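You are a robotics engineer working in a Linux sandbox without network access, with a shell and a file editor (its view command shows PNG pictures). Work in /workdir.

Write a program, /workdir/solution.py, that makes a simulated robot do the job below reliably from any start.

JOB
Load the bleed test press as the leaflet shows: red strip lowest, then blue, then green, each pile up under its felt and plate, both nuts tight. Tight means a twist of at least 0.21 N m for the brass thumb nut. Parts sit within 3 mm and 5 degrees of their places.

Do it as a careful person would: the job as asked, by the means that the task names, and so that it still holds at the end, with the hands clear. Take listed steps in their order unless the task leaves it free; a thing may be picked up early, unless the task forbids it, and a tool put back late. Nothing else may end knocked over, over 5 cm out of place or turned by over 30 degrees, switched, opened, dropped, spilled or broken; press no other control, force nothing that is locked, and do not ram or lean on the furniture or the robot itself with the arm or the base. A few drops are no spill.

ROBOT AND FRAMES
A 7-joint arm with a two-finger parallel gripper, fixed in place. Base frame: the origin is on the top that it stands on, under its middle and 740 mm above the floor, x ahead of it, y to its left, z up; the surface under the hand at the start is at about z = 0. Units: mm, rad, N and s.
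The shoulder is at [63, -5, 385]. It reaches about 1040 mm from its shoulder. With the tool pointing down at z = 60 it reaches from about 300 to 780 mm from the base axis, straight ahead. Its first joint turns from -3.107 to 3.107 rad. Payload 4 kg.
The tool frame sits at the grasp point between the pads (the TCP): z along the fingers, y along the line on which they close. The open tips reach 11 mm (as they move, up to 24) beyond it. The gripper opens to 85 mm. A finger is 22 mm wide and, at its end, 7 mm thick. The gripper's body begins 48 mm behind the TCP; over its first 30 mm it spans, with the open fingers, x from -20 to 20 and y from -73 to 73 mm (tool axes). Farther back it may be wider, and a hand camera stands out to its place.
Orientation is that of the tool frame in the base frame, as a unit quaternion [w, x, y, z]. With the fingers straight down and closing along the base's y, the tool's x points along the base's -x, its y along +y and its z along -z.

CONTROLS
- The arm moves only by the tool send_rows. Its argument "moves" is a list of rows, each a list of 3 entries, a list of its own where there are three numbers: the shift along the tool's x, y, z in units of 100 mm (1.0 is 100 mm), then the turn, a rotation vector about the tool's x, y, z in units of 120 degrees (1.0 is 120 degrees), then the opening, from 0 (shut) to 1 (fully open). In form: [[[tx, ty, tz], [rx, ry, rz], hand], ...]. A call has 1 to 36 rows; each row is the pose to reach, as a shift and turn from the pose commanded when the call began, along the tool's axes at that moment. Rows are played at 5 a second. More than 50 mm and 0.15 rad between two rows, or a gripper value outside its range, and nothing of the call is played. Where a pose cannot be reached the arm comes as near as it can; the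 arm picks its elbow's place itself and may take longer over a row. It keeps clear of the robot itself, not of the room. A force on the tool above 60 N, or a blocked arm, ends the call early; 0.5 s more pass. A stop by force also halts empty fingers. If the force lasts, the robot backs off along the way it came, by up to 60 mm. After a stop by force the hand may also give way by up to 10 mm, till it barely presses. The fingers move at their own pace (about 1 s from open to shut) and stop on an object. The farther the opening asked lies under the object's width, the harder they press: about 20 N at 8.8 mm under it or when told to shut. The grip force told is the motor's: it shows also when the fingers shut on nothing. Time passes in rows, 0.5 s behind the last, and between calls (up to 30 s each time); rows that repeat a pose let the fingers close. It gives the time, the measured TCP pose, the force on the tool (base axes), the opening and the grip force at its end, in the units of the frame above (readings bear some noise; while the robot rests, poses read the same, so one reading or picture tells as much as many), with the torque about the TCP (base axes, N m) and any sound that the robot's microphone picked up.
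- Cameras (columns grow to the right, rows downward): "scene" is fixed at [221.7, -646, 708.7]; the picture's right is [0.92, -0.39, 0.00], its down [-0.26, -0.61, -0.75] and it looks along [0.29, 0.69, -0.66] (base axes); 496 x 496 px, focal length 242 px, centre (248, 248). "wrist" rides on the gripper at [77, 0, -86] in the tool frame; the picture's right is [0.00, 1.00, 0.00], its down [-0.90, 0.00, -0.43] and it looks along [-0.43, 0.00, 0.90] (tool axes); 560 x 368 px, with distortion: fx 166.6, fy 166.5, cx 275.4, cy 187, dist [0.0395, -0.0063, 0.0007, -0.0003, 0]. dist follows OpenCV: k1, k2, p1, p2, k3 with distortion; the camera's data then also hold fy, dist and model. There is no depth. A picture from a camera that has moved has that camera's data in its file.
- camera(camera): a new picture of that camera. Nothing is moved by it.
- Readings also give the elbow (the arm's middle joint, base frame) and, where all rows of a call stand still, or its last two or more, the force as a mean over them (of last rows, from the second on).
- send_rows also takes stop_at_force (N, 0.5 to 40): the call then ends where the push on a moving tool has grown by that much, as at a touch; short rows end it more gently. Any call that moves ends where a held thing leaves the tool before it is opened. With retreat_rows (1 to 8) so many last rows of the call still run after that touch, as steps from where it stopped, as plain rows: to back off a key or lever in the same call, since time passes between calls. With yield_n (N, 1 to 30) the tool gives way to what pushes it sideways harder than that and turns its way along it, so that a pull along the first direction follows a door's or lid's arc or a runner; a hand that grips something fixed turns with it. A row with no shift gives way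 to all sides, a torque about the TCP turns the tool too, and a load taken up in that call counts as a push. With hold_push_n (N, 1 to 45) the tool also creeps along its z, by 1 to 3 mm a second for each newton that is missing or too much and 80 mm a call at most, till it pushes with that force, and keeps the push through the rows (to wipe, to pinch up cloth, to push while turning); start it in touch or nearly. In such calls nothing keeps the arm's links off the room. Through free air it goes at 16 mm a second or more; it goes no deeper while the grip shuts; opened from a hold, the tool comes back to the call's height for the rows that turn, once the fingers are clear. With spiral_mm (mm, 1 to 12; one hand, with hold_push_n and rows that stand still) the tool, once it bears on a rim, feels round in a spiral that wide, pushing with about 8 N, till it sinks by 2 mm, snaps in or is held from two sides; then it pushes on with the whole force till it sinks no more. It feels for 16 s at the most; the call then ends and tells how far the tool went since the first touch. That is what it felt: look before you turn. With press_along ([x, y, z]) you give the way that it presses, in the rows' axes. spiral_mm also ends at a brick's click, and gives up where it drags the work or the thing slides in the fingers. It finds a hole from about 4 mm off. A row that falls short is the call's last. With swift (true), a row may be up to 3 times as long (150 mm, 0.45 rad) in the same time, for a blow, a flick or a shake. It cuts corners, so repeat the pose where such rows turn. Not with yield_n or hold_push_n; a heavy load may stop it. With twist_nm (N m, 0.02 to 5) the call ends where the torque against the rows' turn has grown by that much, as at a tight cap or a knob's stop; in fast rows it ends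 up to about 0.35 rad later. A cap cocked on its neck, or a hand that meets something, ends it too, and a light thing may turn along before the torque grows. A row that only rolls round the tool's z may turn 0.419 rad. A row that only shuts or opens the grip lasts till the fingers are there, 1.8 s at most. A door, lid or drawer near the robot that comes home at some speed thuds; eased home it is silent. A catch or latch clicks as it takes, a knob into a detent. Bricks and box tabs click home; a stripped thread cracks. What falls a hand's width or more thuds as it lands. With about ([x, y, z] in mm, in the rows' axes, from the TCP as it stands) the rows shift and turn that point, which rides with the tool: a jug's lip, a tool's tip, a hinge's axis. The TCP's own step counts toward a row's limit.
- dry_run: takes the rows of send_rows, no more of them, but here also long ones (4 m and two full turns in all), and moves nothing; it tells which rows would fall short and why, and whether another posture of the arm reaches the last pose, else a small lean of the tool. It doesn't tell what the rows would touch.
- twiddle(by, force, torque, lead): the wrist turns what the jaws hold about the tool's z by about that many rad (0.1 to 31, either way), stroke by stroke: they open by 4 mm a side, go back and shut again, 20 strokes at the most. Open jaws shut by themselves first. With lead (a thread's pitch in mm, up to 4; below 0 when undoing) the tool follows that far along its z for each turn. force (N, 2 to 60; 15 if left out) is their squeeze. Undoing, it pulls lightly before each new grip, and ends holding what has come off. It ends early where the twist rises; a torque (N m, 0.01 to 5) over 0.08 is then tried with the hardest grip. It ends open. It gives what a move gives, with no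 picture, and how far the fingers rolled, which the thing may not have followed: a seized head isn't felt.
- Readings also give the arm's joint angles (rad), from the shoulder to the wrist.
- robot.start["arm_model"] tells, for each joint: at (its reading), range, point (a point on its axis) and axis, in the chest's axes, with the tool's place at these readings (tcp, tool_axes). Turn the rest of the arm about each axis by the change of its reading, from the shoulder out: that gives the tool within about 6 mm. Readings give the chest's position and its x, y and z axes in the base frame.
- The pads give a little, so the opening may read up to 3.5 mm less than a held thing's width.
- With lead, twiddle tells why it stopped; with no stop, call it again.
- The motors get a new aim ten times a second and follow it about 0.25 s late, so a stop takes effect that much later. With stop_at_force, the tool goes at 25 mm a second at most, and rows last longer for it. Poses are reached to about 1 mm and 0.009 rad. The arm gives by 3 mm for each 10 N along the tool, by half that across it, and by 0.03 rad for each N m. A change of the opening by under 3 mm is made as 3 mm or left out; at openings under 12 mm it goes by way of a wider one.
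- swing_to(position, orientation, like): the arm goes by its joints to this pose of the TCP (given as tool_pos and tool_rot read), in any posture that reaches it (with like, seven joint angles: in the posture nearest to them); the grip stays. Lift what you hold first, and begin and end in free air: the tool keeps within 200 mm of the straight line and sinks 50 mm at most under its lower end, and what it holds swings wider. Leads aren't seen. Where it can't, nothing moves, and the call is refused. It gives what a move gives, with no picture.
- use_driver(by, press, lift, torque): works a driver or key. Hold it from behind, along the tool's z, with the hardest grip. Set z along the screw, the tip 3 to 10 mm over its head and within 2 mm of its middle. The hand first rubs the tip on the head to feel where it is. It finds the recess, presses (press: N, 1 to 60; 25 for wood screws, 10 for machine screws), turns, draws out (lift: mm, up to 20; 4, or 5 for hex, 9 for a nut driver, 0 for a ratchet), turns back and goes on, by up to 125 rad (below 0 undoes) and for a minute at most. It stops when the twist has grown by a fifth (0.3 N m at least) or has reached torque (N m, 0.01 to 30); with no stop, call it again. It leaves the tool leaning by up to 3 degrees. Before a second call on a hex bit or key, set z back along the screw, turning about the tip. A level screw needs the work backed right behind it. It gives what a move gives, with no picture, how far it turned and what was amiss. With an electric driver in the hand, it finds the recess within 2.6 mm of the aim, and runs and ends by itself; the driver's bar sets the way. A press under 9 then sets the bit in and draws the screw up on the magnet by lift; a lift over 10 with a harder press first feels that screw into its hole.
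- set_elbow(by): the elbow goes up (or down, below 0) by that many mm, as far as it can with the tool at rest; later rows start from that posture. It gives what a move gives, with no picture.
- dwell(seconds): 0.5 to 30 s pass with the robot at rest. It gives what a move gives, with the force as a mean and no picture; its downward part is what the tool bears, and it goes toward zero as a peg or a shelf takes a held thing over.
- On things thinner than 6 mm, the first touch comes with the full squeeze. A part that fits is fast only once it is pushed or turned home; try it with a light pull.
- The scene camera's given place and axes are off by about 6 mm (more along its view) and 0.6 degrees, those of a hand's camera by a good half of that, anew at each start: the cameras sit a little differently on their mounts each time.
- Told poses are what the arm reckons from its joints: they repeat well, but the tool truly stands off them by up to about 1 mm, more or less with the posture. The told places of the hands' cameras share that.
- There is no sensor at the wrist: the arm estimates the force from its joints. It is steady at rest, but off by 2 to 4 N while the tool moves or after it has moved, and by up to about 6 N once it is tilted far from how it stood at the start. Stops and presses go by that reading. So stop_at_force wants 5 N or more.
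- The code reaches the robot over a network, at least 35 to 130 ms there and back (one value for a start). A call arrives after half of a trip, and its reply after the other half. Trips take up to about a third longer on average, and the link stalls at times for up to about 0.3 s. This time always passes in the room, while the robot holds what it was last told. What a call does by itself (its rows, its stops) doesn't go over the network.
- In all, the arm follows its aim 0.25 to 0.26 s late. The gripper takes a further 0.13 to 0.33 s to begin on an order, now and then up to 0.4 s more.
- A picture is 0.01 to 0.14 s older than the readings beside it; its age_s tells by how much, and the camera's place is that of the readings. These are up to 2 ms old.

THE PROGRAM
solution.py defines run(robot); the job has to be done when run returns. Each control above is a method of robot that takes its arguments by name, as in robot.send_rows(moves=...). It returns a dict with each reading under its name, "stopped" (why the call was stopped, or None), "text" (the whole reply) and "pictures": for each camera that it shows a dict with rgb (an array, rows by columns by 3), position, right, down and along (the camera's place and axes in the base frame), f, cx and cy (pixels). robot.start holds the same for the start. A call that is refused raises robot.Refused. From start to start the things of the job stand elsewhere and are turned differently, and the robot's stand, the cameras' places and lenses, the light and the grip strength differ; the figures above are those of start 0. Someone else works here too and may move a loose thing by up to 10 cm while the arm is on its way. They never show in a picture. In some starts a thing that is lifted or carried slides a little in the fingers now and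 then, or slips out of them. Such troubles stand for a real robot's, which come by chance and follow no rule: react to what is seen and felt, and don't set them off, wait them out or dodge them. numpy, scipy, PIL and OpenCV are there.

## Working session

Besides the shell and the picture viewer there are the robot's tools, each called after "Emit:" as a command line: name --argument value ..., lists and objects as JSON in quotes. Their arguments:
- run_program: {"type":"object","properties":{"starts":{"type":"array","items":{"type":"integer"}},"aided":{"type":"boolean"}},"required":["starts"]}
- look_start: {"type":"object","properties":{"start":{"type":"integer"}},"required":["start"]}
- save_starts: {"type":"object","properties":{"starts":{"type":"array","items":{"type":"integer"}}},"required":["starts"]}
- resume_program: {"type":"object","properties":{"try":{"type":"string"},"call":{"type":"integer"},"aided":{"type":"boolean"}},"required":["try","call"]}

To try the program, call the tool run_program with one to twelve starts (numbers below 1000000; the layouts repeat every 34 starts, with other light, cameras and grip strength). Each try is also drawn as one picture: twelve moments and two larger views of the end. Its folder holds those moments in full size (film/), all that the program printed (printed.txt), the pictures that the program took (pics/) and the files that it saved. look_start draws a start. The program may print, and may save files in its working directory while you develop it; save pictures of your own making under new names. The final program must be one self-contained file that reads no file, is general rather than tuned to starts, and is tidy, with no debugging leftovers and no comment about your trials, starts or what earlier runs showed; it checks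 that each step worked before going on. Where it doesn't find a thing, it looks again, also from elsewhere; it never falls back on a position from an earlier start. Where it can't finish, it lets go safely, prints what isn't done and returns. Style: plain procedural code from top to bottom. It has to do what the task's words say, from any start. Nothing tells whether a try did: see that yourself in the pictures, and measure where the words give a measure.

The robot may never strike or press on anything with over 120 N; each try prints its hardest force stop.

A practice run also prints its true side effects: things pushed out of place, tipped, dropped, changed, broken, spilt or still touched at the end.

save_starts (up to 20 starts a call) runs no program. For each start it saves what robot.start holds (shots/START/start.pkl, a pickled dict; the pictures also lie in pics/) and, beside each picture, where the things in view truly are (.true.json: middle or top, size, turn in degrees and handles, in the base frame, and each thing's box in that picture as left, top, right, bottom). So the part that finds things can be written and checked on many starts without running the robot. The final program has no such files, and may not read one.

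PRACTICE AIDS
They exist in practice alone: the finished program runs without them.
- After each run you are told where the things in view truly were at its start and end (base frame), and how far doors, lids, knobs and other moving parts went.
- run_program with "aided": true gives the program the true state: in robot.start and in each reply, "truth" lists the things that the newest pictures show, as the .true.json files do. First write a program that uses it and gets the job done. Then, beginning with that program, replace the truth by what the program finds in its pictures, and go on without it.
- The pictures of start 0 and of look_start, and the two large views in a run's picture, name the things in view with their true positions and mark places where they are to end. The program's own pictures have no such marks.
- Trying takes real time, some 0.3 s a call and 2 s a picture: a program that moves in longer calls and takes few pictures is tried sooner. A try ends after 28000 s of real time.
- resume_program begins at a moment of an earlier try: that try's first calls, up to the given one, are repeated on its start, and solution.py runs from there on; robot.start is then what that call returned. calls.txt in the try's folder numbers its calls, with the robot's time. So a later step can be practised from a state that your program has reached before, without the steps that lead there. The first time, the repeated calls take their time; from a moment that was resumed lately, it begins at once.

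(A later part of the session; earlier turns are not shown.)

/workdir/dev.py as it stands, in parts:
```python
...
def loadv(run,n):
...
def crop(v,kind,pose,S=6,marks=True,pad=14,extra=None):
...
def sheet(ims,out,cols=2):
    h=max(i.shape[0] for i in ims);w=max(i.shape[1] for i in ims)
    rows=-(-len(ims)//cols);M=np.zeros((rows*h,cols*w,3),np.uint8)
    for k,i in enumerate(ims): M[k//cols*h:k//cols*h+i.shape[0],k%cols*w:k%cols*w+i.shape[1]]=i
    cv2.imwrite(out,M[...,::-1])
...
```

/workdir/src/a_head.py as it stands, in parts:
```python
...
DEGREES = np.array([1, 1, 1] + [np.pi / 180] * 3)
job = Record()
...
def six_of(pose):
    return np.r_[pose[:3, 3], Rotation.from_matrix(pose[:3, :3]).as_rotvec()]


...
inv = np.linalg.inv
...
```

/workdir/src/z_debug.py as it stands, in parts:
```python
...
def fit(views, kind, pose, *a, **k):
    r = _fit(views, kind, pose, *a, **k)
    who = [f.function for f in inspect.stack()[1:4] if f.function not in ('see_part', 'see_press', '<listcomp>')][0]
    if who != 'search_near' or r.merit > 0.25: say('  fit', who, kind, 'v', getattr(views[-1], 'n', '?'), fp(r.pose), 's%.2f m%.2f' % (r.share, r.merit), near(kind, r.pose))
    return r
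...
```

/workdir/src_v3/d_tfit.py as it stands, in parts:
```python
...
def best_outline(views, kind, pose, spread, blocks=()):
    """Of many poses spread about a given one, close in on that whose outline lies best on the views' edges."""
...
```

```bash
cd /workdir; awk '$1>100 && $1<300' runs/025_start1/log.txt | cut -c1-190; echo ======; awk '$1>345 && $1<525' runs/025_start16/log.txt | cut -c1-190
```

```text
 100.3   fit measure_hold red strip v 13 (381.0 131.7 132.6 y-0.2 t0.5) s1.00 m1.00 err[-0.0 -0.3 z-0.9 y-0.2] tilt 0
 100.3   fit measure_hold red strip v 13 (381.0 131.7 132.6 y-0.2 t0.5) s1.00 m1.00 err[-0.0 -0.3 z-0.9 y-0.2] tilt 0
 100.3   hold (381.0 131.5 132.6 y-0.2 t0.4) err[-0.0 -0.5 z-0.9 y-0.2] tilt 0 tip -1.6 op 40.0
 100.3   fit follow_press press v 13 (380.0 249.8 0.0 y-0.2 t0.0) s0.84 m0.84 err[-0.0 -0.2 z0.0 y-0.2] tilt 0
 114.4 PUT red strip True
 114.4   fit lies_right red strip v 14 (380.4 248.9 18.0 y-0.1 t0.0) s0.77 m0.77 err[0.4 -0.1 z-0.5 y-0.1] tilt 0
 114.4 PLAN felt cost 1 lean -0 along 0 side 0 (678.5 293.6 17.0 y172.0 t0.0)
 114.4 PLAN felt cost 7 lean -4 along -0 side -20 (684.5 371.6 17.0 y172.0 t0.0)
 114.4 PLAN felt cost 1 lean -0 along 0 side 0 (670.5 217.6 17.0 y172.0 t0.0)
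 116.3 PLAN felt cost 1 lean -0 along 0 side 0 (670.5 217.6 17.0 y172.0 t0.0)
 119.7   fit locate felt v 15 (669.8 216.0 17.0 y174.2 t0.0) s1.00 m1.00 err[0.1 1.0 z0.0 y0.2] tilt 0
 119.7 PLAN felt cost 1 lean -0 along 0 side 0 (669.8 216.0 17.0 y174.2 t0.0)
 122.3   fit locate felt v 16 (669.8 216.3 17.0 y174.0 t0.0) s1.00 m1.00 err[0.1 0.7 z0.0 y0.0] tilt 0
 131.9 PICK felt True op 40.0 grip 30.8 tip -4.2
 135.8   fit measure_hold felt v 17 (382.1 131.8 139.6 y0.2 t13.5) s0.94 m0.94 err[-0.3 -0.3 z7.5 y0.2] tilt 1
 135.8   fit measure_hold felt v 17 (380.8 131.8 139.4 y0.1 t12.3) s0.94 m0.94 err[-1.4 -0.2 z7.4 y0.1] tilt 1
 135.8   hold (380.8 131.6 139.4 y0.0 t12.3) err[-1.4 -0.4 z7.4 y0.0] tilt 1 tip -13.5 op 40.0
 135.8   fit follow_press press v 17 (380.0 249.2 0.0 y-0.2 t0.0) s0.80 m0.80 err[0.0 -0.8 z0.0 y-0.2] tilt 0
 135.8   fit see_top red strip v 17 (379.8 249.3 18.0 y-0.2 t0.0) s0.71 m0.71 err[-0.2 0.3 z-0.5 y-0.2] tilt 0
 135.8 PUT felt False
 146.0   STOP stopped in row 8: the force on the tool changed by as much a (667.0 216.4 41.9 y-6.0 t12.3) F [-1.5, -0.7, 2.2] T 0.23 op 40.0  ['feel_to', 'let_go']
 148.3   STOP stopped in row 5: the force on the tool changed by as much a (667.0 216.3 41.8 y-6.0 t12.3) F [-2.5, 0.4, 1.7] T 0.13 op 40.0  ['feel_to', 'let_go']
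 175.8   fit survey_press press v 21 (380.3 249.4 0.0 y-0.0 t0.0) s0.89 m0.89 err[0.3 -0.6 z0.0 y-0.0] tilt 0
 175.8 SURVEY (380.3 249.4 0.0 y-0.0 t0.0) err[0.3 -0.6 z0.0 y-0.0] tilt 0
 194.6   fit search_near felt v 25 (677.8 293.9 17.3 y174.1 t0.9) s1.00 m1.00 err[0.2 0.1 z0.3 y0.1] tilt 0
 194.6   fit search_near felt v 25 (671.7 215.9 17.1 y174.1 t1.8) s1.00 m1.00 err[0.3 0.2 z0.1 y0.1] tilt 0
 194.6   fit search_near felt v 25 (555.8 180.6 0.4 y173.9 t7.7) s0.28 m0.28 err[111.3 50.0 z-16.6 y-0.1] tilt 0
 194.6   fit search_near felt v 25 (677.8 293.9 17.3 y174.1 t0.8) s1.00 m1.00 err[0.2 0.1 z0.3 y0.1] tilt 0
 194.6   fit search_near felt v 25 (671.7 215.9 17.1 y174.1 t1.7) s1.00 m1.00 err[0.3 0.2 z0.1 y0.1] tilt 0
 194.6   fit search_near felt v 25 (677.8 293.9 17.3 y174.1 t0.9) s1.00 m1.00 err[0.2 0.1 z0.3 y0.1] tilt 0
 194.6   fit search_near felt v 25 (671.7 215.9 17.1 y174.1 t1.7) s1.00 m1.00 err[0.3 0.2 z0.1 y0.1] tilt 0
 194.6   fit search_near felt v 25 (677.8 293.9 17.3 y174.1 t0.8) s1.00 m1.00 err[0.2 0.1 z0.3 y0.1] tilt 0
 194.6   fit search_near felt v 25 (671.7 215.9 17.1 y174.1 t1.6) s1.00 m1.00 err[0.3 0.2 z0.1 y0.1] tilt 0
 194.6   fit search_near felt v 25 (671.7 215.8 17.0 y174.1 t0.0) s1.00 m1.00 err[0.3 0.2 z0.0 y0.1] tilt 0
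 194.6 FOUND felt (671.7 215.8 17.0 y174.1 t0.0) err[0.3 0.2 z0.0 y0.1] tilt 0
 194.6   fit see_top red strip v 21 (380.4 248.8 18.0 y-0.4 t0.0) s0.70 m0.70 err[0.4 -0.2 z-0.5 y-0.4] tilt 0
 202.7 PLAN felt cost 1 lean -0 along 0 side 0 (671.7 215.8 17.0 y174.1 t0.0)
 208.6   fit locate felt v 26 (671.8 216.0 17.0 y173.8 t0.0) s1.00 m1.00 err[0.2 0.1 z0.0 y-0.2] tilt 0
 208.6 PLAN felt cost 1 lean -0 along 0 side 0 (671.8 216.0 17.0 y173.8 t0.0)
 211.1   fit locate felt v 27 (672.0 215.9 17.0 y174.0 t0.0) s1.00 m1.00 err[-0.0 0.1 z0.0 y-0.0] tilt 0
 221.5 PICK felt True op 40.0 grip 29.2 tip -3.9
 225.4   fit measure_hold felt v 28 (379.0 131.7 138.7 y-0.1 t12.0) s1.00 m1.00 err[-1.9 -0.3 z6.7 y-0.1] tilt 0
 225.4   fit measure_hold felt v 28 (379.3 131.8 139.2 y-0.2 t11.4) s0.94 m0.94 err[-1.7 -0.2 z7.2 y-0.2] tilt 0
 225.4   hold (379.3 131.5 139.2 y-0.3 t11.4) err[-1.7 -0.5 z7.2 y-0.3] tilt 0 tip -12.7 op 40.0
 225.4   fit follow_press press v 28 (380.0 248.7 0.0 y-0.2 t0.0) s0.85 m0.85 err[0.0 -1.3 z0.0 y-0.2] tilt 0
 225.4   fit see_top red strip v 28 (380.0 249.0 18.0 y-0.4 t0.0) s0.75 m0.75 err[0.0 0.0 z-0.5 y-0.4] tilt 0
 225.4 PUT felt False
 235.9   STOP stopped in row 8: the force on the tool changed by as much a (668.3 216.7 41.6 y-5.6 t11.5) F [-1.8, -0.4, 1.8] T 0.02 op 40.0  ['feel_to', 'let_go']
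 238.4   STOP stopped in row 6: the force on the tool changed by as much a (668.3 216.5 41.7 y-6.1 t11.5) F [-3.0, -0.4, 1.6] T 0.04 op 40.0  ['feel_to', 'let_go']
 266.1   fit survey_press press v 32 (380.3 249.9 0.0 y0.1 t0.0) s0.86 m0.86 err[0.3 -0.1 z0.0 y0.1] tilt 0
 266.1 SURVEY (380.3 249.9 0.0 y0.1 t0.0) err[0.3 -0.1 z0.0 y0.1] tilt 0
 285.0   fit search_near felt v 36 (678.0 294.1 17.4 y174.1 t0.9) s1.00 m1.00 err[-0.0 -0.1 z0.4 y0.1] tilt 0
 285.0   fit search_near felt v 36 (672.8 216.1 17.2 y173.8 t1.7) s1.00 m1.00 err[0.2 -0.0 z0.2 y-0.2] tilt 0
 285.0   fit search_near felt v 36 (678.0 294.1 17.4 y174.1 t0.9) s1.00 m1.00 err[-0.0 -0.1 z0.4 y0.1] tilt 0
 285.0   fit search_near felt v 36 (672.8 216.1 17.2 y173.8 t1.6) s1.00 m1.00 err[0.2 -0.0 z0.2 y-0.2] tilt 0
 285.0   fit search_near felt v 36 (678.0 294.1 17.4 y174.1 t0.9) s1.00 m1.00 err[-0.0 -0.1 z0.4 y0.1] tilt 0
 285.0   fit search_near felt v 36 (672.8 216.1 17.2 y173.8 t1.6) s1.00 m1.00 err[0.2 -0.0 z0.2 y-0.2] tilt 0
 285.0   fit search_near felt v 36 (678.0 294.1 17.4 y174.1 t0.9) s1.00 m1.00 err[-0.0 -0.1 z0.4 y0.1] tilt 0
 285.0   fit search_near felt v 36 (672.8 216.1 17.2 y173.8 t1.4) s1.00 m1.00 err[0.2 -0.0 z0.2 y-0.2] tilt 0
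 285.0   fit search_near felt v 36 (672.8 216.1 17.0 y173.8 t0.0) s1.00 m1.00 err[0.2 -0.0 z0.0 y-0.2] tilt 0
 285.0 FOUND felt (672.8 216.1 17.0 y173.8 t0.0) err[0.2 -0.0 z0.0 y-0.2] tilt 0
 285.0   fit see_top red strip v 32 (379.8 249.3 18.0 y-0.1 t0.0) s0.75 m0.75 err[-0.2 0.3 z-0.5 y-0.1] tilt 0
 292.7 PLAN felt cost 1 lean -0 along 0 side 0 (672.8 216.1 17.0 y173.8 t0.0)
 298.6   fit locate felt v 37 (672.9 216.0 17.0 y173.9 t0.0) s1.00 m1.00 err[0.1 0.1 z0.0 y-0.1] tilt 0
 298.6 PLAN felt cost 1 lean -0 along 0 side 0 (672.9 216.0 17.0 y173.9 t0.0)
======
 347.5 PUT green strip True
 347.5   fit lies_right green strip v 36 (429.9 200.0 58.0 y0.2 t0.0) s1.00 m1.00 err[0.9 -0.0 z0.5 y0.2] tilt 0
 349.2 PLAN felt cost 12 lean -12 along -0 side 0 (764.5 315.2 17.0 y0.0 t0.0)
 354.1   fit locate felt v 37 (767.5 315.3 17.0 y-0.3 t0.0) s1.00 m1.00 err[0.5 -0.7 z0.0 y-0.3] tilt 0
 354.1 PLAN felt cost 10 lean -16 along -0 side 0 (767.5 315.3 17.0 y-0.3 t0.0)
 357.5   fit locate felt v 38 (767.7 315.3 17.0 y-0.3 t0.0) s1.00 m1.00 err[0.7 -0.7 z0.0 y-0.3] tilt 0
 366.0 PICK felt True op 39.9 grip 39.7 tip -4.1
 371.1   fit measure_hold felt v 39 (428.9 81.3 136.9 y0.0 t12.2) s0.75 m0.75 err[-0.9 -0.7 z5.9 y0.0] tilt 0
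 371.1   fit measure_hold felt v 39 (429.1 81.2 136.6 y0.0 t12.9) s0.88 m0.88 err[-0.8 -0.8 z5.6 y0.0] tilt 0
 371.1   hold (429.1 81.3 136.6 y-0.2 t12.9) err[-0.8 -0.7 z5.6 y-0.2] tilt 0 tip -10.7 op 39.9
 371.1   fit follow_press press v 39 (429.6 198.7 0.0 y-0.1 t0.0) s0.88 m0.88 err[-0.3 -1.3 z0.0 y-0.1] tilt 0
 371.1   fit see_top green strip v 39 (429.6 199.2 58.0 y-0.4 t0.0) s1.00 m1.00 err[0.6 -0.8 z0.5 y-0.4] tilt 0
 371.1 PUT felt False
 382.7   STOP stopped in row 8: the force on the tool changed by as much a (757.3 314.6 42.7 y0.3 t28.6) F [-1.7, 0.7, -0.7] T 0.04 op 39.9  ['feel_to', 'let_go']
 385.0   STOP stopped in row 5: the force on the tool changed by as much a (757.2 314.6 42.8 y0.3 t28.6) F [-1.3, 1.1, -0.4] T 0.02 op 39.9  ['feel_to', 'let_go']
 411.7   fit survey_press press v 43 (429.9 199.5 0.0 y0.1 t0.0) s0.95 m0.95 err[-0.1 -0.5 z0.0 y0.1] tilt 0
 411.7 SURVEY (429.9 199.5 0.0 y0.1 t0.0) err[-0.1 -0.5 z0.0 y0.1] tilt 0
 411.7   TRAVEL False (766.6 314.6 175.0 y150.1 t0.0) want None got [ 0.5  0.6 -0.1  1.9  0.1  0.6  2.1]
 416.1   TRAVEL False (766.6 314.6 175.0 y67.0 t0.0) want None got [ 0.4  1.2 -0.   0.5  0.   1.4  2.2]
 421.1   TRAVEL False (766.6 314.6 175.0 y-19.0 t0.0) want None got [0.4 1.2 0.  0.5 0.  1.4 0.8]
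 426.2   TRAVEL False (766.6 314.6 175.0 y-102.0 t0.0) want None got [ 0.4  1.2  0.   0.5 -0.   1.4 -0.7]
 431.3   fit search_near felt v 47 (768.3 315.1 16.9 y0.4 t0.6) s1.00 m1.00 err[0.3 0.1 z-0.1 y0.4] tilt 0
 431.3   fit search_near felt v 47 (674.3 369.4 -5.8 y-1.1 t3.7) s0.38 m0.38 err[-95.1 51.1 z-22.8 y-1.1] tilt 0
 431.3   fit search_near felt v 47 (839.7 239.3 2.2 y89.5 t7.7) s0.39 m0.39 err[-75.0 -74.1 z-14.8 y89.5] tilt 0
 431.3   fit search_near felt v 47 (768.3 315.1 16.8 y0.4 t0.9) s1.00 m1.00 err[0.3 0.1 z-0.2 y0.4] tilt 0
 431.3   fit search_near felt v 47 (839.6 232.0 2.5 y89.8 t7.6) s0.37 m0.37 err[-82.8 -73.4 z-14.5 y89.8] tilt 0
 431.3   fit search_near felt v 47 (687.4 369.0 -0.3 y0.1 t17.0) s0.39 m0.39 err[-81.3 47.3 z-17.4 y0.1] tilt 0
 431.3   fit search_near felt v 47 (768.3 315.1 16.8 y0.4 t0.6) s1.00 m1.00 err[0.3 0.1 z-0.2 y0.4] tilt 0
 431.3   fit search_near felt v 47 (839.9 233.2 7.8 y89.3 t6.7) s0.31 m0.31 err[-80.8 -70.9 z-9.2 y89.3] tilt 0
 431.3   fit search_near felt v 47 (704.3 368.9 10.2 y-0.1 t32.6) s0.38 m0.38 err[-63.6 52.0 z-7.1 y-0.1] tilt 0
 431.3   fit search_near felt v 47 (768.3 315.1 16.8 y0.4 t1.0) s1.00 m1.00 err[0.3 0.1 z-0.2 y0.4] tilt 0
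 431.3   fit search_near felt v 47 (768.2 315.1 17.0 y0.4 t0.0) s1.00 m1.00 err[0.2 0.1 z0.0 y0.4] tilt 0
 431.3 FOUND felt (768.2 315.1 17.0 y0.4 t0.0) err[0.2 0.1 z0.0 y0.4] tilt 0
 431.3   fit see_top green strip v 43 (429.5 199.9 58.0 y0.2 t0.0) s0.86 m0.86 err[0.5 -0.1 z0.5 y0.2] tilt 0
 438.2 PLAN felt cost 10 lean -16 along -0 side 0 (768.2 315.1 17.0 y0.4 t0.0)
 444.2   fit locate felt v 48 (768.0 315.0 17.0 y0.5 t0.0) s1.00 m1.00 err[0.0 0.0 z0.0 y0.5] tilt 0
 444.2 PLAN felt cost 10 lean -16 along -0 side 0 (768.0 315.0 17.0 y0.5 t0.0)
 447.1   fit locate felt v 49 (768.8 314.8 17.0 y0.6 t0.0) s1.00 m1.00 err[0.7 -0.2 z0.0 y0.6] tilt 0
 456.8 PICK felt True op 39.9 grip 37.7 tip -3.3
 461.9   fit measure_hold felt v 50 (429.3 81.2 137.9 y0.4 t13.3) s0.87 m0.87 err[-0.6 0.3 z5.9 y0.4] tilt 0
 461.9   fit measure_hold felt v 50 (429.3 81.2 138.0 y0.4 t13.1) s0.87 m0.87 err[-0.6 0.3 z6.0 y0.4] tilt 0
 461.9   hold (429.3 81.3 138.0 y0.1 t13.1) err[-0.6 0.3 z6.0 y0.1] tilt 0 tip -11.3 op 39.9
 461.9   fit follow_press press v 50 (429.5 198.6 0.0 y0.3 t0.0) s1.00 m1.00 err[-0.5 -1.4 z0.0 y0.3] tilt 0
 461.9   fit see_top green strip v 50 (429.3 199.2 58.0 y-0.0 t0.0) s0.86 m0.86 err[0.3 -0.8 z0.5 y-0.0] tilt 0
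 461.9 PUT felt False
 473.0   STOP stopped in row 8: the force on the tool changed by as much a (759.1 314.9 43.7 y-0.0 t29.1) F [-1.9, 1.4, -0.6] T -0.05 op 39.9  ['feel_to', 'let_go']
 475.5   STOP stopped in row 6: the force on the tool changed by as much a (758.7 315.2 43.4 y0.2 t29.4) F [-1.7, 0.7, -0.4] T 0.02 op 39.9  ['feel_to', 'let_go']
 502.5   fit survey_press press v 54 (430.0 199.6 0.0 y0.0 t0.0) s0.96 m0.96 err[-0.0 -0.4 z0.0 y0.0] tilt 0
 502.5 SURVEY (430.0 199.6 0.0 y0.0 t0.0) err[-0.0 -0.4 z0.0 y0.0] tilt 0
 502.5   TRAVEL False (767.6 315.2 175.0 y150.1 t0.0) want None got [ 0.5  0.6 -0.   1.9  0.   0.6  2.2]
 506.9   TRAVEL False (767.6 315.2 175.0 y67.0 t0.0) want None got [ 0.4  1.2 -0.   0.5  0.   1.4  2.2]
 511.9   TRAVEL False (767.6 315.2 175.0 y-19.0 t0.0) want None got [ 0.4  1.2 -0.   0.5  0.   1.4  0.8]
 517.1   TRAVEL False (767.6 315.2 175.0 y-102.0 t0.0) want None got [ 0.4  1.2  0.   0.5 -0.   1.4 -0.7]
 522.2   fit search_near felt v 58 (770.3 315.0 17.0 y0.4 t0.9) s1.00 m1.00 err[0.3 -0.0 z0.0 y0.4] tilt 0
 522.2   fit search_near felt v 58 (678.5 368.7 -6.5 y0.8 t2.6) s0.45 m0.45 err[-89.8 55.9 z-23.5 y0.8] tilt 0
 522.2   fit search_near felt v 58 (839.6 239.1 3.4 y90.2 t7.2) s0.53 m0.53 err[-76.5 -70.5 z-13.6 y-89.8] tilt 0
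 522.2   fit search_near felt v 58 (770.3 315.0 17.0 y0.4 t0.6) s1.00 m1.00 err[0.3 0.0 z-0.0 y0.4] tilt 0
 522.2   fit search_near felt v 58 (839.6 239.1 3.4 y90.2 t7.4) s0.53 m0.53 err[-76.6 -70.4 z-13.6 y-89.8] tilt 0
 522.2   fit search_near felt v 58 (681.3 369.1 -0.6 y0.3 t15.3) s0.42 m0.42 err[-88.5 47.4 z-17.7 y0.3] tilt 0
 522.2   fit search_near felt v 58 (770.3 315.0 17.0 y0.4 t0.6) s1.00 m1.00 err[0.3 0.0 z-0.0 y0.4] tilt 0
 522.2   fit search_near felt v 58 (839.8 240.2 11.1 y90.4 t17.5) s0.41 m0.41 err[-75.5 -64.6 z-6.0 y-89.6] tilt 0
 522.2   fit search_near felt v 58 (696.0 369.1 2.8 y0.8 t7.2) s0.42 m0.42 err[-74.7 55.2 z-14.3 y0.8] tilt 0
 522.2   fit search_near felt v 58 (770.3 315.0 17.0 y0.4 t0.9) s1.00 m1.00 err[0.3 -0.0 z0.0 y0.4] tilt 0
 522.2   fit search_near felt v 58 (770.2 315.0 17.0 y0.3 t0.0) s1.00 m1.00 err[0.2 0.0 z0.0 y0.3] tilt 0
 522.2 FOUND felt (770.2 315.0 17.0 y0.3 t0.0) err[0.2 0.0 z0.0 y0.3] tilt 0
 522.2   fit see_top green strip v 54 (429.4 200.1 58.0 y0.2 t0.0) s0.93 m0.93 err[0.4 0.1 z0.5 y0.2] tilt 0
```

```bash
cd /workdir && python3 - <<'EOF'
from dev import *
ims=[]
for s,n in ((1,17),(16,39)):
    v=loadv((25,s),n); part=job.held
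    pose=job.tool@inv(part.grasp)
    f=fit([v],'felt', best_outline([v],'felt', pose, (0, 0, 3, 1, 4, 0)), (0.6, 0.4, 2, 1, 3, 0.4))
    print(six_of(inv(pose)@f.pose)/DEGREES,f.share, [t for t in v.truth if 'felt' in t['name'] and t['centre'][2]>100])
    ims+= [crop(v,'felt',pose,S=4,pad=25),crop(v,'felt',f.pose,S=4,pad=25)]
sheet(ims,'pics/a.png',4)
EOF
grep -h " hold" runs/025_*/log.txt | awk '{print}' | grep -E " t([3-9]|[1-9][0-9])\.[0-9]\)" | head -40
```

```text
[ 0.15  0.14  7.54 -0.06 12.43  0.12] 0.9375 [{'name': 'white felt pad', 'centre': [381.0, 132.0, 134.0], 'size': [90.0, 40.0, 4.0], 'yaw': 0.0, 'tilt': 1, 'foot_top_z': [131.0, 136.0]}]
[-0.48 -0.06  4.64  0.08 12.95  0.22] 0.875 [{'name': 'white felt pad', 'centre': [429.0, 82.0, 133.0], 'size': [90.0, 40.0, 4.0], 'yaw': 0.0, 'tilt': 0, 'foot_top_z': [131.0, 135.0]}]
 135.8   hold (380.8 131.6 139.4 y0.0 t12.3) err[-1.4 -0.4 z7.4 y0.0] tilt 1 tip -13.5 op 40.0
 225.4   hold (379.3 131.5 139.2 y-0.3 t11.4) err[-1.7 -0.5 z7.2 y-0.3] tilt 0 tip -12.7 op 40.0
 313.2   hold (381.0 132.5 140.1 y-0.1 t12.9) err[-1.1 0.5 z7.1 y-0.1] tilt 0 tip -13.6 op 40.0
 401.4   hold (380.6 131.0 139.6 y0.1 t13.1) err[-0.7 -0.1 z7.5 y0.1] tilt 0 tip -13.6 op 40.0
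 488.9   hold (380.0 131.2 139.5 y-0.3 t12.1) err[-0.9 0.2 z6.4 y0.7] tilt 1 tip -13.7 op 40.0
 578.9   hold (380.2 131.0 139.3 y-0.0 t11.8) err[-0.9 -0.1 z7.3 y-0.0] tilt 1 tip -12.2 op 40.0
 666.4   hold (381.1 132.1 140.3 y0.3 t12.3) err[-1.0 0.2 z7.2 y0.3] tilt 0 tip -13.4 op 40.0
 754.6   hold (380.0 131.3 139.0 y0.0 t12.7) err[-1.1 -0.7 z7.0 y0.0] tilt 1 tip -13.4 op 40.0
 371.1   hold (429.1 81.3 136.6 y-0.2 t12.9) err[-0.8 -0.7 z5.6 y-0.2] tilt 0 tip -10.7 op 39.9
 461.9   hold (429.3 81.3 138.0 y0.1 t13.1) err[-0.6 0.3 z6.0 y0.1] tilt 0 tip -11.3 op 39.9
 553.2   hold (429.1 81.6 137.2 y0.2 t11.9) err[-0.8 -0.4 z6.2 y0.2] tilt 0 tip -11.6 op 39.9
 642.9   hold (429.9 81.6 136.9 y0.1 t12.8) err[-0.7 -0.5 z4.9 y0.1] tilt 1 tip -11.0 op 39.9
 733.4   hold (430.5 81.6 138.7 y-0.1 t11.9) err[-0.5 -0.4 z6.6 y-0.1] tilt 1 tip -12.9 op 39.9
 824.0   hold (430.7 81.1 139.5 y0.1 t13.3) err[-0.4 0.0 z6.4 y0.1] tilt 0 tip -12.8 op 39.9
 502.4   hold (372.3 82.0 132.7 y-0.2 t3.0) err[0.7 0.0 z0.7 y0.0] tilt 1 tip 1.5 op 26.7
 545.4   hold (488.2 31.6 130.2 y0.0 t5.2) err[5.3 -0.3 z-1.8 y0.0] tilt 180 tip 3.6 op 27.1
 829.2   hold (487.9 32.1 129.9 y-0.1 t3.2) err[4.3 0.1 z-2.1 y0.0] tilt 179 tip 3.9 op 28.1
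```

View /workdir/pics/a.png

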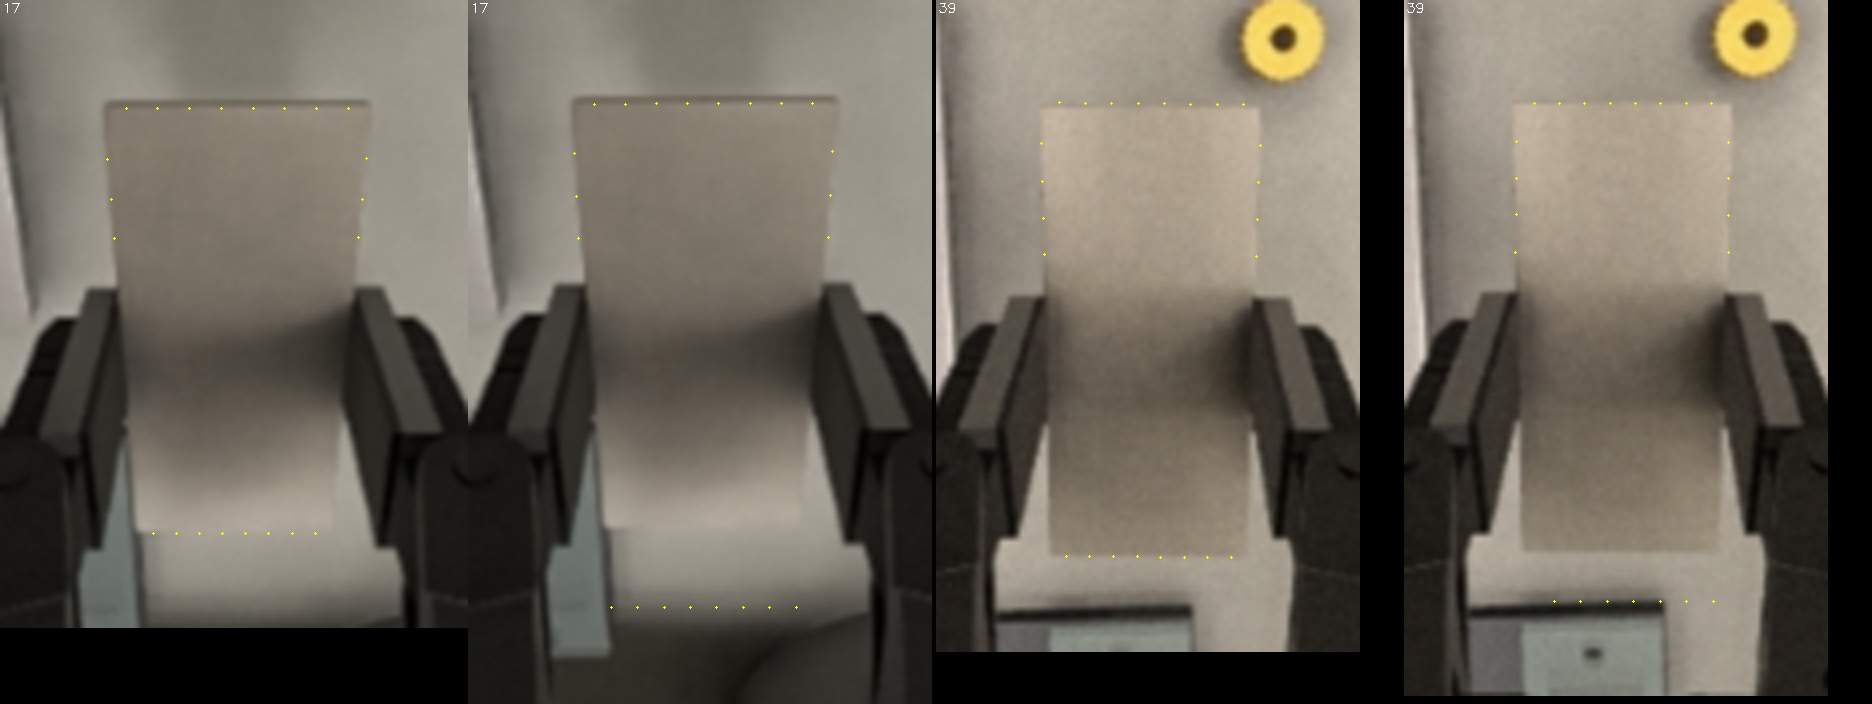

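```bash
cd /workdir && awk '$1>395 && $1<1500' runs/025_start3/log.txt | grep -v search_near | cut -c1-200 | head -120; python3 rel.py 25
```

```text
 399.1 PICK plate True op 56.1 grip 35.9 tip -6.2
 401.8   fit measure_hold plate v 43 (429.7 32.1 131.9 y-0.0 t0.6) s0.82 m0.15 err[0.8 0.1 z0.4 y-0.0] tilt 1
 401.8   fit measure_hold plate v 43 (429.8 32.1 131.9 y-0.0 t0.6) s0.82 m0.15 err[0.8 0.2 z0.4 y-0.0] tilt 1
 401.8   hold (429.8 32.2 131.9 y-0.2 t0.5) err[0.8 0.2 z0.4 y-0.2] tilt 1 tip -6.9 op 56.1
 401.8   fit follow_press press v 43 (430.6 149.7 0.0 y-0.0 t0.0) s1.00 m1.00 err[0.6 -0.3 z0.0 y-0.0] tilt 0
 401.8   fit see_top felt v 43 (429.9 150.0 69.0 y-1.7 t0.0) s0.83 m0.83 err[-0.1 -0.0 z1.0 y-0.7] tilt 0
 415.9   STOP stopped in row 6: the force on the tool changed by as much a (438.7 150.7 92.1 y-0.1 t24.0) F [1.2, -0.8, 1.8] T -0.14 op 56.1  ['lower_onto_posts', 'put_in']
 418.5 PUT plate True
 420.6 PLAN bar cost 0 lean -0 along 0 side 0 (425.4 272.4 0.0 y32.0 t0.0)
 422.7   fit locate bar v 44 (425.1 273.9 0.0 y32.5 t0.0) s0.89 m0.89 err[0.9 -0.7 z0.0 y-0.5] tilt 0
 422.7 PLAN bar cost 0 lean -0 along 0 side 0 (425.1 273.9 0.0 y32.5 t0.0)
 425.5   fit locate bar v 45 (425.1 274.1 0.0 y32.5 t0.0) s0.96 m0.96 err[1.0 -0.5 z0.0 y-0.5] tilt 0
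 436.3 PICK bar True op 13.9 grip 43.9 tip 11.7
 438.6   fit measure_hold bar v 46 (430.5 32.3 126.2 y0.1 t0.4) s0.87 m0.87 err[1.6 -0.7 z0.2 y0.1] tilt 0
 438.6   fit measure_hold bar v 46 (430.4 32.3 126.0 y0.1 t0.5) s0.86 m0.86 err[1.5 -0.7 z0.0 y0.1] tilt 0
 438.6   hold (430.4 32.3 126.0 y0.0 t0.5) err[1.5 -0.7 z0.0 y0.0] tilt 0 tip 16.7 op 13.9
 438.6   fit follow_press press v 46 (430.4 149.5 0.0 y-0.1 t0.0) s1.00 m1.00 err[0.4 -0.5 z0.0 y-0.1] tilt 0
 452.1   STOP stopped in row 6: the force on the tool changed by as much a (430.4 150.6 122.8 y0.0 t0.8) F [0.6, 1.0, 1.1] T 0.3 op 13.9  ['lower_onto_posts', 'put_in']
 454.9 PUT bar True
 454.9 PLAN nut cost 2 lean -0 along 0 side 0 (393.4 58.4 0.0 y0.0 t0.0)
 454.9 PLAN nut cost 4 lean -0 along 0 side 0 (323.4 16.4 0.0 y0.0 t0.0)
 456.7 PLAN nut cost 2 lean -0 along 0 side 0 (393.4 58.4 0.0 y0.0 t0.0)
 460.1   fit locate nut v 47 (393.7 56.6 0.0 y0.0 t0.0) s1.00 m1.00 err[0.7 0.6 z0.0 y0.0] tilt 0
 460.1 PLAN nut cost 2 lean -0 along 0 side 0 (393.7 56.6 0.0 y0.0 t0.0)
 462.9   fit locate nut v 48 (393.8 55.9 0.0 y0.0 t0.0) s0.94 m0.94 err[0.8 -0.1 z0.0 y0.0] tilt 0
 473.0   STOP stopped in row 8: the held thing left the tool; the commande (393.6 56.1 158.8 y-59.8 t0.3) F [1.9, 0.3, -0.7] T 0.08 op 18.5  ['pick_up', 'g']
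 473.8 PICK nut False op 18.5 grip 0.1 
 496.2   fit survey_press press v 52 (430.5 150.0 0.0 y-0.1 t0.0) s0.96 m0.96 err[0.5 0.0 z0.0 y-0.1] tilt 0
 496.2 SURVEY (430.5 150.0 0.0 y-0.1 t0.0) err[0.5 0.0 z0.0 y-0.1] tilt 0
 513.3 FOUND nut (375.5 43.5 0.0 y-1.5 t0.0) err[0.5 -0.5 z0.0 y0.0] tilt 180
 520.6 PLAN nut cost 0 lean -0 along 0 side 0 (375.5 43.5 0.0 y-1.5 t0.0)
 528.8   fit locate nut v 57 (376.9 44.7 0.0 y-1.5 t0.0) s0.78 m0.78 err[1.9 0.7 z0.0 y0.0] tilt 180
 528.8 PLAN nut cost 0 lean -0 along 0 side 0 (376.9 44.7 0.0 y-1.5 t0.0)
 531.7   fit locate nut v 58 (378.4 46.2 0.0 y-1.5 t0.0) s0.78 m0.78 err[3.4 2.3 z0.0 y0.0] tilt 180
 543.3 PICK nut True op 27.1 grip 37.4 tip 3.1
 545.4   fit measure_hold nut v 59 (487.1 31.8 129.0 y-0.0 t3.7) s0.57 m0.57 err[4.4 -0.4 z-3.0 y0.0] tilt 180
 545.4   fit measure_hold nut v 59 (488.2 31.8 130.2 y0.0 t5.2) s0.50 m0.50 err[5.3 -0.1 z-1.8 y0.0] tilt 180
 545.4   hold (488.2 31.6 130.2 y0.0 t5.2) err[5.3 -0.3 z-1.8 y0.0] tilt 180 tip 3.6 op 27.1
 545.4   fit follow_press press v 59 (431.7 149.6 0.0 y0.0 t0.0) s1.00 m1.00 err[1.7 -0.4 z0.0 y0.0] tilt 0
 547.1   fit measure_hold nut v 60 (489.0 32.3 132.3 y0.0 t1.0) s0.67 m0.67 err[5.0 0.4 z-0.7 y0.0] tilt 175
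 547.1   fit measure_hold nut v 60 (489.0 32.3 132.2 y-0.0 t0.5) s0.50 m0.50 err[4.9 0.3 z-0.8 y0.0] tilt 175
 547.1   hold (489.0 32.1 132.2 y-0.0 t0.5) err[4.9 0.0 z-0.8 y0.0] tilt 175 tip 3.4 op 27.1
 547.1   fit follow_press press v 60 (431.1 149.9 0.0 y-0.2 t0.0) s1.00 m1.00 err[1.1 -0.1 z0.0 y-0.2] tilt 0
 556.3   STOP stopped in row 13: the force on the tool changed by as much  (490.1 149.5 137.5 y-0.1 t5.2) F [1.9, 1.1, 0.5] T 0.12 op 27.1  ['feel_to', 'work_down']
 559.1   STOP stopped in row 7: the force on the tool changed by as much a (489.9 150.1 137.6 y-0.1 t5.3) F [1.1, 0.0, 0.6] T -0.1 op 27.1  ['feel_to', 'work_down']
 566.2   STOP stopped in row 7: the force on the tool changed by as much a (491.4 150.0 137.2 y-0.1 t4.7) F [0.4, 0.7, 0.2] T 0.02 op 27.1  ['feel_to', 'work_down']
 569.2   STOP stopped in row 8: the force on the tool changed by as much a (492.2 149.9 137.2 y-0.1 t5.3) F [0.4, -0.1, 0.4] T 0.04 op 27.1  ['feel_to', 'work_down']
 575.6   STOP stopped in row 7: the force on the tool changed by as much a (488.4 149.8 137.5 y-0.1 t4.7) F [1.3, 0.1, 1.4] T -0.03 op 27.1  ['feel_to', 'work_down']
 578.5   STOP stopped in row 7: the force on the tool changed by as much a (488.9 150.6 137.5 y0.0 t5.2) F [1.5, -0.3, 1.1] T -0.05 op 27.1  ['feel_to', 'work_down']
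 585.0   STOP stopped in row 8: the force on the tool changed by as much a (490.7 151.2 137.3 y-0.1 t5.2) F [0.5, 0.0, 1.6] T 0.12 op 27.1  ['feel_to', 'work_down']
 588.0   STOP stopped in row 8: the force on the tool changed by as much a (491.1 151.7 137.3 y-0.1 t5.3) F [-0.1, 0.3, 1.3] T -0.08 op 27.1  ['feel_to', 'work_down']
 594.1   STOP stopped in row 7: the force on the tool changed by as much a (490.3 148.4 137.4 y0.0 t5.0) F [0.8, 0.1, 2.3] T 0.17 op 27.1  ['feel_to', 'work_down']
 597.2   STOP stopped in row 8: the force on the tool changed by as much a (490.5 148.4 137.3 y0.0 t5.0) F [0.8, -0.3, 2.1] T 0.1 op 27.1  ['feel_to', 'work_down']
 597.2 WORK 103.0 None
 599.9   fit measure_hold nut v 61 (489.6 32.2 133.5 y0.0 t1.9) s0.67 m0.67 err[5.3 0.4 z-0.5 y0.0] tilt 175
 599.9   fit measure_hold nut v 61 (488.8 32.3 132.8 y-0.0 t0.9) s0.50 m0.50 err[4.7 0.3 z-1.2 y0.0] tilt 175
 599.9   hold (488.8 32.1 132.8 y-0.0 t0.9) err[4.7 0.0 z-1.2 y0.0] tilt 175 tip 3.2 op 27.1
 599.9   fit follow_press press v 61 (431.0 149.8 0.0 y-0.0 t0.0) s1.00 m1.00 err[1.0 -0.2 z0.0 y-0.0] tilt 0
 609.1   STOP stopped in row 12: the force on the tool changed by as much  (491.3 150.3 137.4 y0.1 t6.0) F [1.1, 0.2, 1.8] T 0.0 op 27.1  ['feel_to', 'work_down']
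 612.1   STOP stopped in row 8: the force on the tool changed by as much a (490.9 149.4 137.3 y-0.3 t5.8) F [0.8, 0.6, 1.1] T 0.09 op 27.1  ['feel_to', 'work_down']
 618.3   STOP stopped in row 7: the force on the tool changed by as much a (492.0 150.5 137.2 y0.0 t6.1) F [0.1, -1.0, 1.1] T 0.05 op 27.1  ['feel_to', 'work_down']
 621.4   STOP stopped in row 8: the force on the tool changed by as much a (492.7 150.1 137.2 y0.0 t6.1) F [0.1, -0.6, 0.7] T -0.02 op 27.1  ['feel_to', 'work_down']
 627.4   STOP stopped in row 6: the force on the tool changed by as much a (489.2 150.0 137.2 y0.0 t6.1) F [1.2, 0.7, 2.1] T 0.12 op 27.1  ['feel_to', 'work_down']
 630.7   STOP stopped in row 8: the force on the tool changed by as much a (488.9 150.1 137.6 y0.0 t5.5) F [1.1, -0.1, 1.3] T -0.1 op 27.1  ['feel_to', 'work_down']
 635.2   STOP stopped in row 7: the force on the tool changed by as much a (491.1 152.8 137.4 y0.0 t6.0) F [1.4, 0.1, 1.1] T 0.05 op 27.1  ['feel_to', 'work_down']
 638.1   STOP stopped in row 7: the force on the tool changed by as much a (490.6 151.6 137.2 y-0.5 t5.5) F [0.8, 0.2, 1.4] T 0.12 op 27.1  ['feel_to', 'work_down']
 644.0   STOP stopped in row 6: the force on the tool changed by as much a (489.8 148.1 137.2 y-0.0 t5.5) F [0.8, -0.2, 2.6] T -0.05 op 27.1  ['feel_to', 'work_down']
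 647.0   STOP stopped in row 8: the force on the tool changed by as much a (490.6 148.1 137.3 y0.0 t6.0) F [0.5, -0.1, 1.3] T 0.1 op 27.1  ['feel_to', 'work_down']
 647.0 WORK 103.0 None
 649.7   fit measure_hold nut v 62 (489.4 31.6 133.6 y0.1 t1.0) s0.50 m0.50 err[5.3 -0.2 z-0.4 y0.0] tilt 175
 649.7   fit measure_hold nut v 62 (488.6 31.7 132.9 y0.1 t0.3) s0.33 m0.33 err[4.6 -0.3 z-1.1 y0.0] tilt 175
 649.7   hold (488.4 31.7 132.5 y0.1 t0.2) err[4.4 -0.4 z-1.5 y0.0] tilt 175 tip 3.2 op 27.1
 649.7   fit follow_press press v 62 (430.4 149.8 0.0 y-0.1 t0.0) s1.00 m1.00 err[0.4 -0.2 z0.0 y-0.1] tilt 0
 657.3   STOP stopped in row 13: the force on the tool changed by as much  (490.7 149.8 137.2 y0.0 t5.8) F [0.8, 0.0, 2.9] T 0.02 op 27.1  ['feel_to', 'work_down']
 660.4   STOP stopped in row 8: the force on the tool changed by as much a (490.3 150.3 137.3 y-0.0 t5.8) F [1.1, -0.5, 1.4] T 0.06 op 27.1  ['feel_to', 'work_down']
 666.9   STOP stopped in row 8: the force on the tool changed by as much a (492.6 150.0 137.1 y-0.1 t6.1) F [1.0, 0.9, 1.2] T 0.13 op 27.1  ['feel_to', 'work_down']
 669.8   STOP stopped in row 7: the force on the tool changed by as much a (492.6 150.1 137.0 y-0.1 t6.1) F [1.4, -0.5, 1.8] T 0.01 op 27.1  ['feel_to', 'work_down']
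 675.9   STOP stopped in row 7: the force on the tool changed by as much a (489.2 149.6 137.4 y-0.1 t5.6) F [0.9, -0.2, 1.8] T 0.13 op 27.1  ['feel_to', 'work_down']
 679.0   STOP stopped in row 8: the force on the tool changed by as much a (489.4 149.7 137.3 y-0.1 t6.1) F [0.4, -0.7, 1.5] T 0.12 op 27.1  ['feel_to', 'work_down']
 685.5   STOP stopped in row 7: the force on the tool changed by as much a (490.2 151.2 137.2 y0.0 t5.7) F [-0.3, -0.4, 1.7] T 0.0 op 27.1  ['feel_to', 'work_down']
 688.6   STOP stopped in row 8: the force on the tool changed by as much a (490.4 151.6 137.2 y0.0 t5.7) F [0.5, 0.1, 1.2] T 0.0 op 27.1  ['feel_to', 'work_down']
 694.5   STOP stopped in row 6: the force on the tool changed by as much a (490.6 148.8 137.2 y-0.0 t5.9) F [1.3, 0.0, 1.2] T 0.15 op 27.1  ['feel_to', 'work_down']
 697.6   STOP stopped in row 8: the force on the tool changed by as much a (490.7 148.5 137.3 y0.0 t5.7) F [0.8, 0.1, 1.3] T 0.1 op 27.1  ['feel_to', 'work_down']
 697.6 WORK 103.0 None
 700.5   STOP the held thing left the tool; the commanded pose is now the  (490.5 32.3 160.8 y0.1 t5.6) F [1.5, 0.5, -0.5] T 0.1 op 18.2  ['put_in', 'g']
 700.5   SOUND thud
 700.5   TRAVEL False (490.5 32.0 159.9 y-0.1 t5.8) want [ 0.1  0.7 -0.   1.8 -0.   0.8 -0.1] got [ 0.1  0.7 -0.   1.8 -0.   0.8 -0.1]
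 700.5 PUT nut False
 725.9   fit survey_press press v 66 (430.5 150.4 0.0 y-0.1 t0.0) s0.96 m0.96 err[0.5 0.4 z0.0 y-0.1] tilt 0
 725.9 SURVEY (430.5 150.4 0.0 y-0.1 t0.0) err[0.5 0.4 z0.0 y-0.1] tilt 0
 776.6   spot nut 0.86(324,16) 0.82(302,48) 0.04(380,-235) 0.04(342,-235) 0.03(488,-289) 0.03(300,-233)
 776.6   spot nut 0.54(328,20) 0.46(306,52) 0.03(378,-217) 0.03(488,-291) 0.03(340,-217) 0.03(306,-215)
 800.6 FOUND nut (300.1 45.5 0.0 y-0.1 t0.0) err[0.1 -0.5 z0.0 y0.0] tilt 180
 806.9 PLAN nut cost 11 lean 8 along 0 side 0 (300.1 45.5 0.0 y-0.1 t0.0)
 813.2   fit locate nut v 83 (300.4 46.1 0.0 y-0.1 t0.0) s0.61 m0.61 err[0.4 0.1 z0.0 y0.0] tilt 180
 813.2 PLAN nut cost 10 lean 8 along 0 side 0 (300.4 46.1 0.0 y-0.1 t0.0)
 816.7   fit locate nut v 84 (305.0 43.4 0.0 y-0.1 t0.0) s0.78 m0.78 err[5.0 -2.6 z0.0 y0.0] tilt 180
 826.8 PICK nut True op 28.1 grip 36.7 tip 2.7
 829.2   fit measure_hold nut v 85 (486.2 32.0 128.5 y-0.1 t1.2) s0.67 m0.67 err[2.9 -0.1 z-3.5 y0.0] tilt 179
 829.2   fit measure_hold nut v 85 (487.9 31.9 129.9 y-0.1 t3.2) s0.67 m0.67 err[4.3 -0.1 z-2.1 y0.0] tilt 179
 829.2   hold (487.9 32.1 129.9 y-0.1 t3.2) err[4.3 0.1 z-2.1 y0.0] tilt 179 tip 3.9 op 28.1
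 829.2   fit follow_press press v 85 (430.2 149.6 0.0 y-0.1 t0.0) s1.00 m1.00 err[0.2 -0.4 z0.0 y-0.1] tilt 0
 839.0   STOP stopped in row 14: the force on the tool changed by as much  (493.7 150.3 137.8 y-0.2 t10.9) F [0.8, -0.4, 1.4] T 0.08 op 28.1  ['feel_to', 'work_down']
 842.0   STOP stopped in row 8: the force on the tool changed by as much a (492.6 150.7 137.5 y0.3 t11.0) F [1.5, 0.1, 1.4] T 0.0 op 28.1  ['feel_to', 'work_down']
 846.5   STOP stopped in row 8: the force on the tool changed by as much a (495.1 150.3 137.6 y-0.2 t10.9) F [1.4, 0.5, 2.3] T 0.11 op 28.1  ['feel_to', 'work_down']
 849.7   STOP stopped in row 8: the force on the tool changed by as much a (494.9 150.3 137.5 y-0.2 t10.9) F [2.0, -0.1, 2.0] T 0.02 op 28.1  ['feel_to', 'work_down']
 855.8   STOP stopped in row 7: the force on the tool changed by as much a (492.0 149.8 137.6 y-0.4 t10.9) F [-0.1, 0.5, 1.8] T 0.17 op 28.1  ['feel_to', 'work_down']
 858.9   STOP stopped in row 8: the force on the tool changed by as much a (491.9 150.2 137.5 y0.2 t11.0) F [-0.4, 0.2, 1.2] T 0.11 op 28.1  ['feel_to', 'work_down']
 863.4   STOP stopped in row 7: the force on the tool changed by as much a (493.4 152.2 137.4 y-0.2 t10.9) F [0.6, -0.1, 2.6] T 0.0 op 28.1  ['feel_to', 'work_down']
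 866.5   STOP stopped in row 8: the force on the tool changed by as much a (493.8 152.0 137.8 y0.3 t10.9) F [-0.2, 0.1, 2.1] T 0.03 op 28.1  ['feel_to', 'work_down']
 872.6   STOP stopped in row 7: the force on the tool changed by as much a (492.8 148.5 137.4 y-0.1 t11.3) F [0.9, 0.6, 0.9] T 0.13 op 28.1  ['feel_to', 'work_down']
 875.6   STOP stopped in row 8: the force on the tool changed by as much a (493.0 148.4 137.4 y-0.1 t11.3) F [0.5, 0.7, 1.5] T -0.06 op 28.1  ['feel_to', 'work_down']
 875.6 WORK 103.0 None
 878.5   fit measure_hold nut v 86 (484.6 32.4 128.6 y-0.2 t1.7) s0.60 m0.60 err[2.0 0.4 z-5.4 y0.0] tilt 180
 878.5   fit measure_hold nut v 86 (487.9 32.3 131.0 y-0.2 t2.1) s0.72 m0.72 err[4.5 0.3 z-3.0 y0.0] tilt 180
 878.5   hold (487.9 32.3 131.0 y-0.2 t2.1) err[4.5 0.3 z-3.0 y0.0] tilt 180 tip 4.4 op 28.1
 878.5   fit follow_press press v 86 (430.8 150.1 0.0 y-0.4 t0.0) s1.00 m1.00 err[0.8 0.1 z0.0 y-0.4] tilt 0
 888.2   STOP stopped in row 15: the force on the tool changed by as much  (494.8 150.5 137.2 y-0.1 t13.2) F [0.5, 0.5, 2.3] T 0.12 op 28.1  ['feel_to', 'work_down']
 891.2   STOP stopped in row 7: the force on the tool changed by as much a (495.0 150.5 137.2 y0.0 t13.7) F [0.8, -0.1, 1.2] T 0.02 op 28.1  ['feel_to', 'work_down']
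 897.7 WORK 103.0 [1.6 0. ]
0 red 24 v14(0 0 y0) felt31 v22(0 0 y0) blue43 v29(1 -1 y0) felt51 v33(0 0 y0) gree63 v40(-1 0 y0) felt71 v58(0 0 y0)
1 red 24 v14(0 -1 y0)
3 red 24 v14(-1 0 y0) felt31 v18(0 0 y0) blue43 v25(0 0 y0) felt51 v29(0 0 y0) gree63 v36(0 0 y0) felt71 v92(0 0 y-1) felt72 v109(2 -1 y-1) felt71 v121(4 0 y-1)!
9 red 24 v14(0 0 y0) felt31 v18(0 0 y0) blue43 v25(1 0 y0) felt51 v29(0 0 y0) gree63 v36(0 0 y0) felt71 v54(0 0 y0)
11 red 24 v14(-1 0 y0) felt31 v18(1 0 y0) blue43 v25(1 -1 y0) felt51 v29(0 0 y0) gree63 v36(1 1 y0) felt71 v54(0 0 y0)
15 red 24 v14(0 0 y0) felt31 v18(0 -1 y0) blue43 v25(0 -1 y0) felt51 v29(1 0 y-1) gree63 v36(0 0 y0) felt71 v54(0 -1 y-1)
16 red 24 v14(0 0 y0) felt31 v18(1 0 y0) blue43 v25(1 0 y0) felt51 v29(0 -1 y0) gree63 v36(-1 0 y0)
17 red 24 v14(-1 0 y0) felt31 v18(0 -1 y0) blue43 v25(1 -1 y0) felt51 v29(0 0 y0) gree63 v36(0 0 y0) felt71 v54(0 0 y0)
19 red 24 v14(0 -1 y0) felt31 v18(0 0 y0) blue43 v25(1 0 y0) felt51 v29(0 0 y0) gree63 v36(0 0 y0) felt71 v54(-1 0 y0)
20 red 24 v14(-0 0 y0) felt31 v18(-0 0 y0) blue43 v25(1 0 y0) felt51 v29(-0 1 y1) gree63 v36(-0 0 y0) felt71 v54(-0 0 y0)
21 red 24 v14(0 0 y0) felt31 v18(-1 0 y0) blue43 v25(0 -1 y0) felt51 v29(-1 0 y0) gree63 v36(0 0 y0) felt71 v54(-1 0 y0)
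22 red 24 v14(0 0 y0) felt31 v18(0 -1 y0) blue43 v25(1 0 y0) felt51 v29(1 -1 y0) gree63 v36(0 -1 y0) felt71 v54(1 -1 y0)
```

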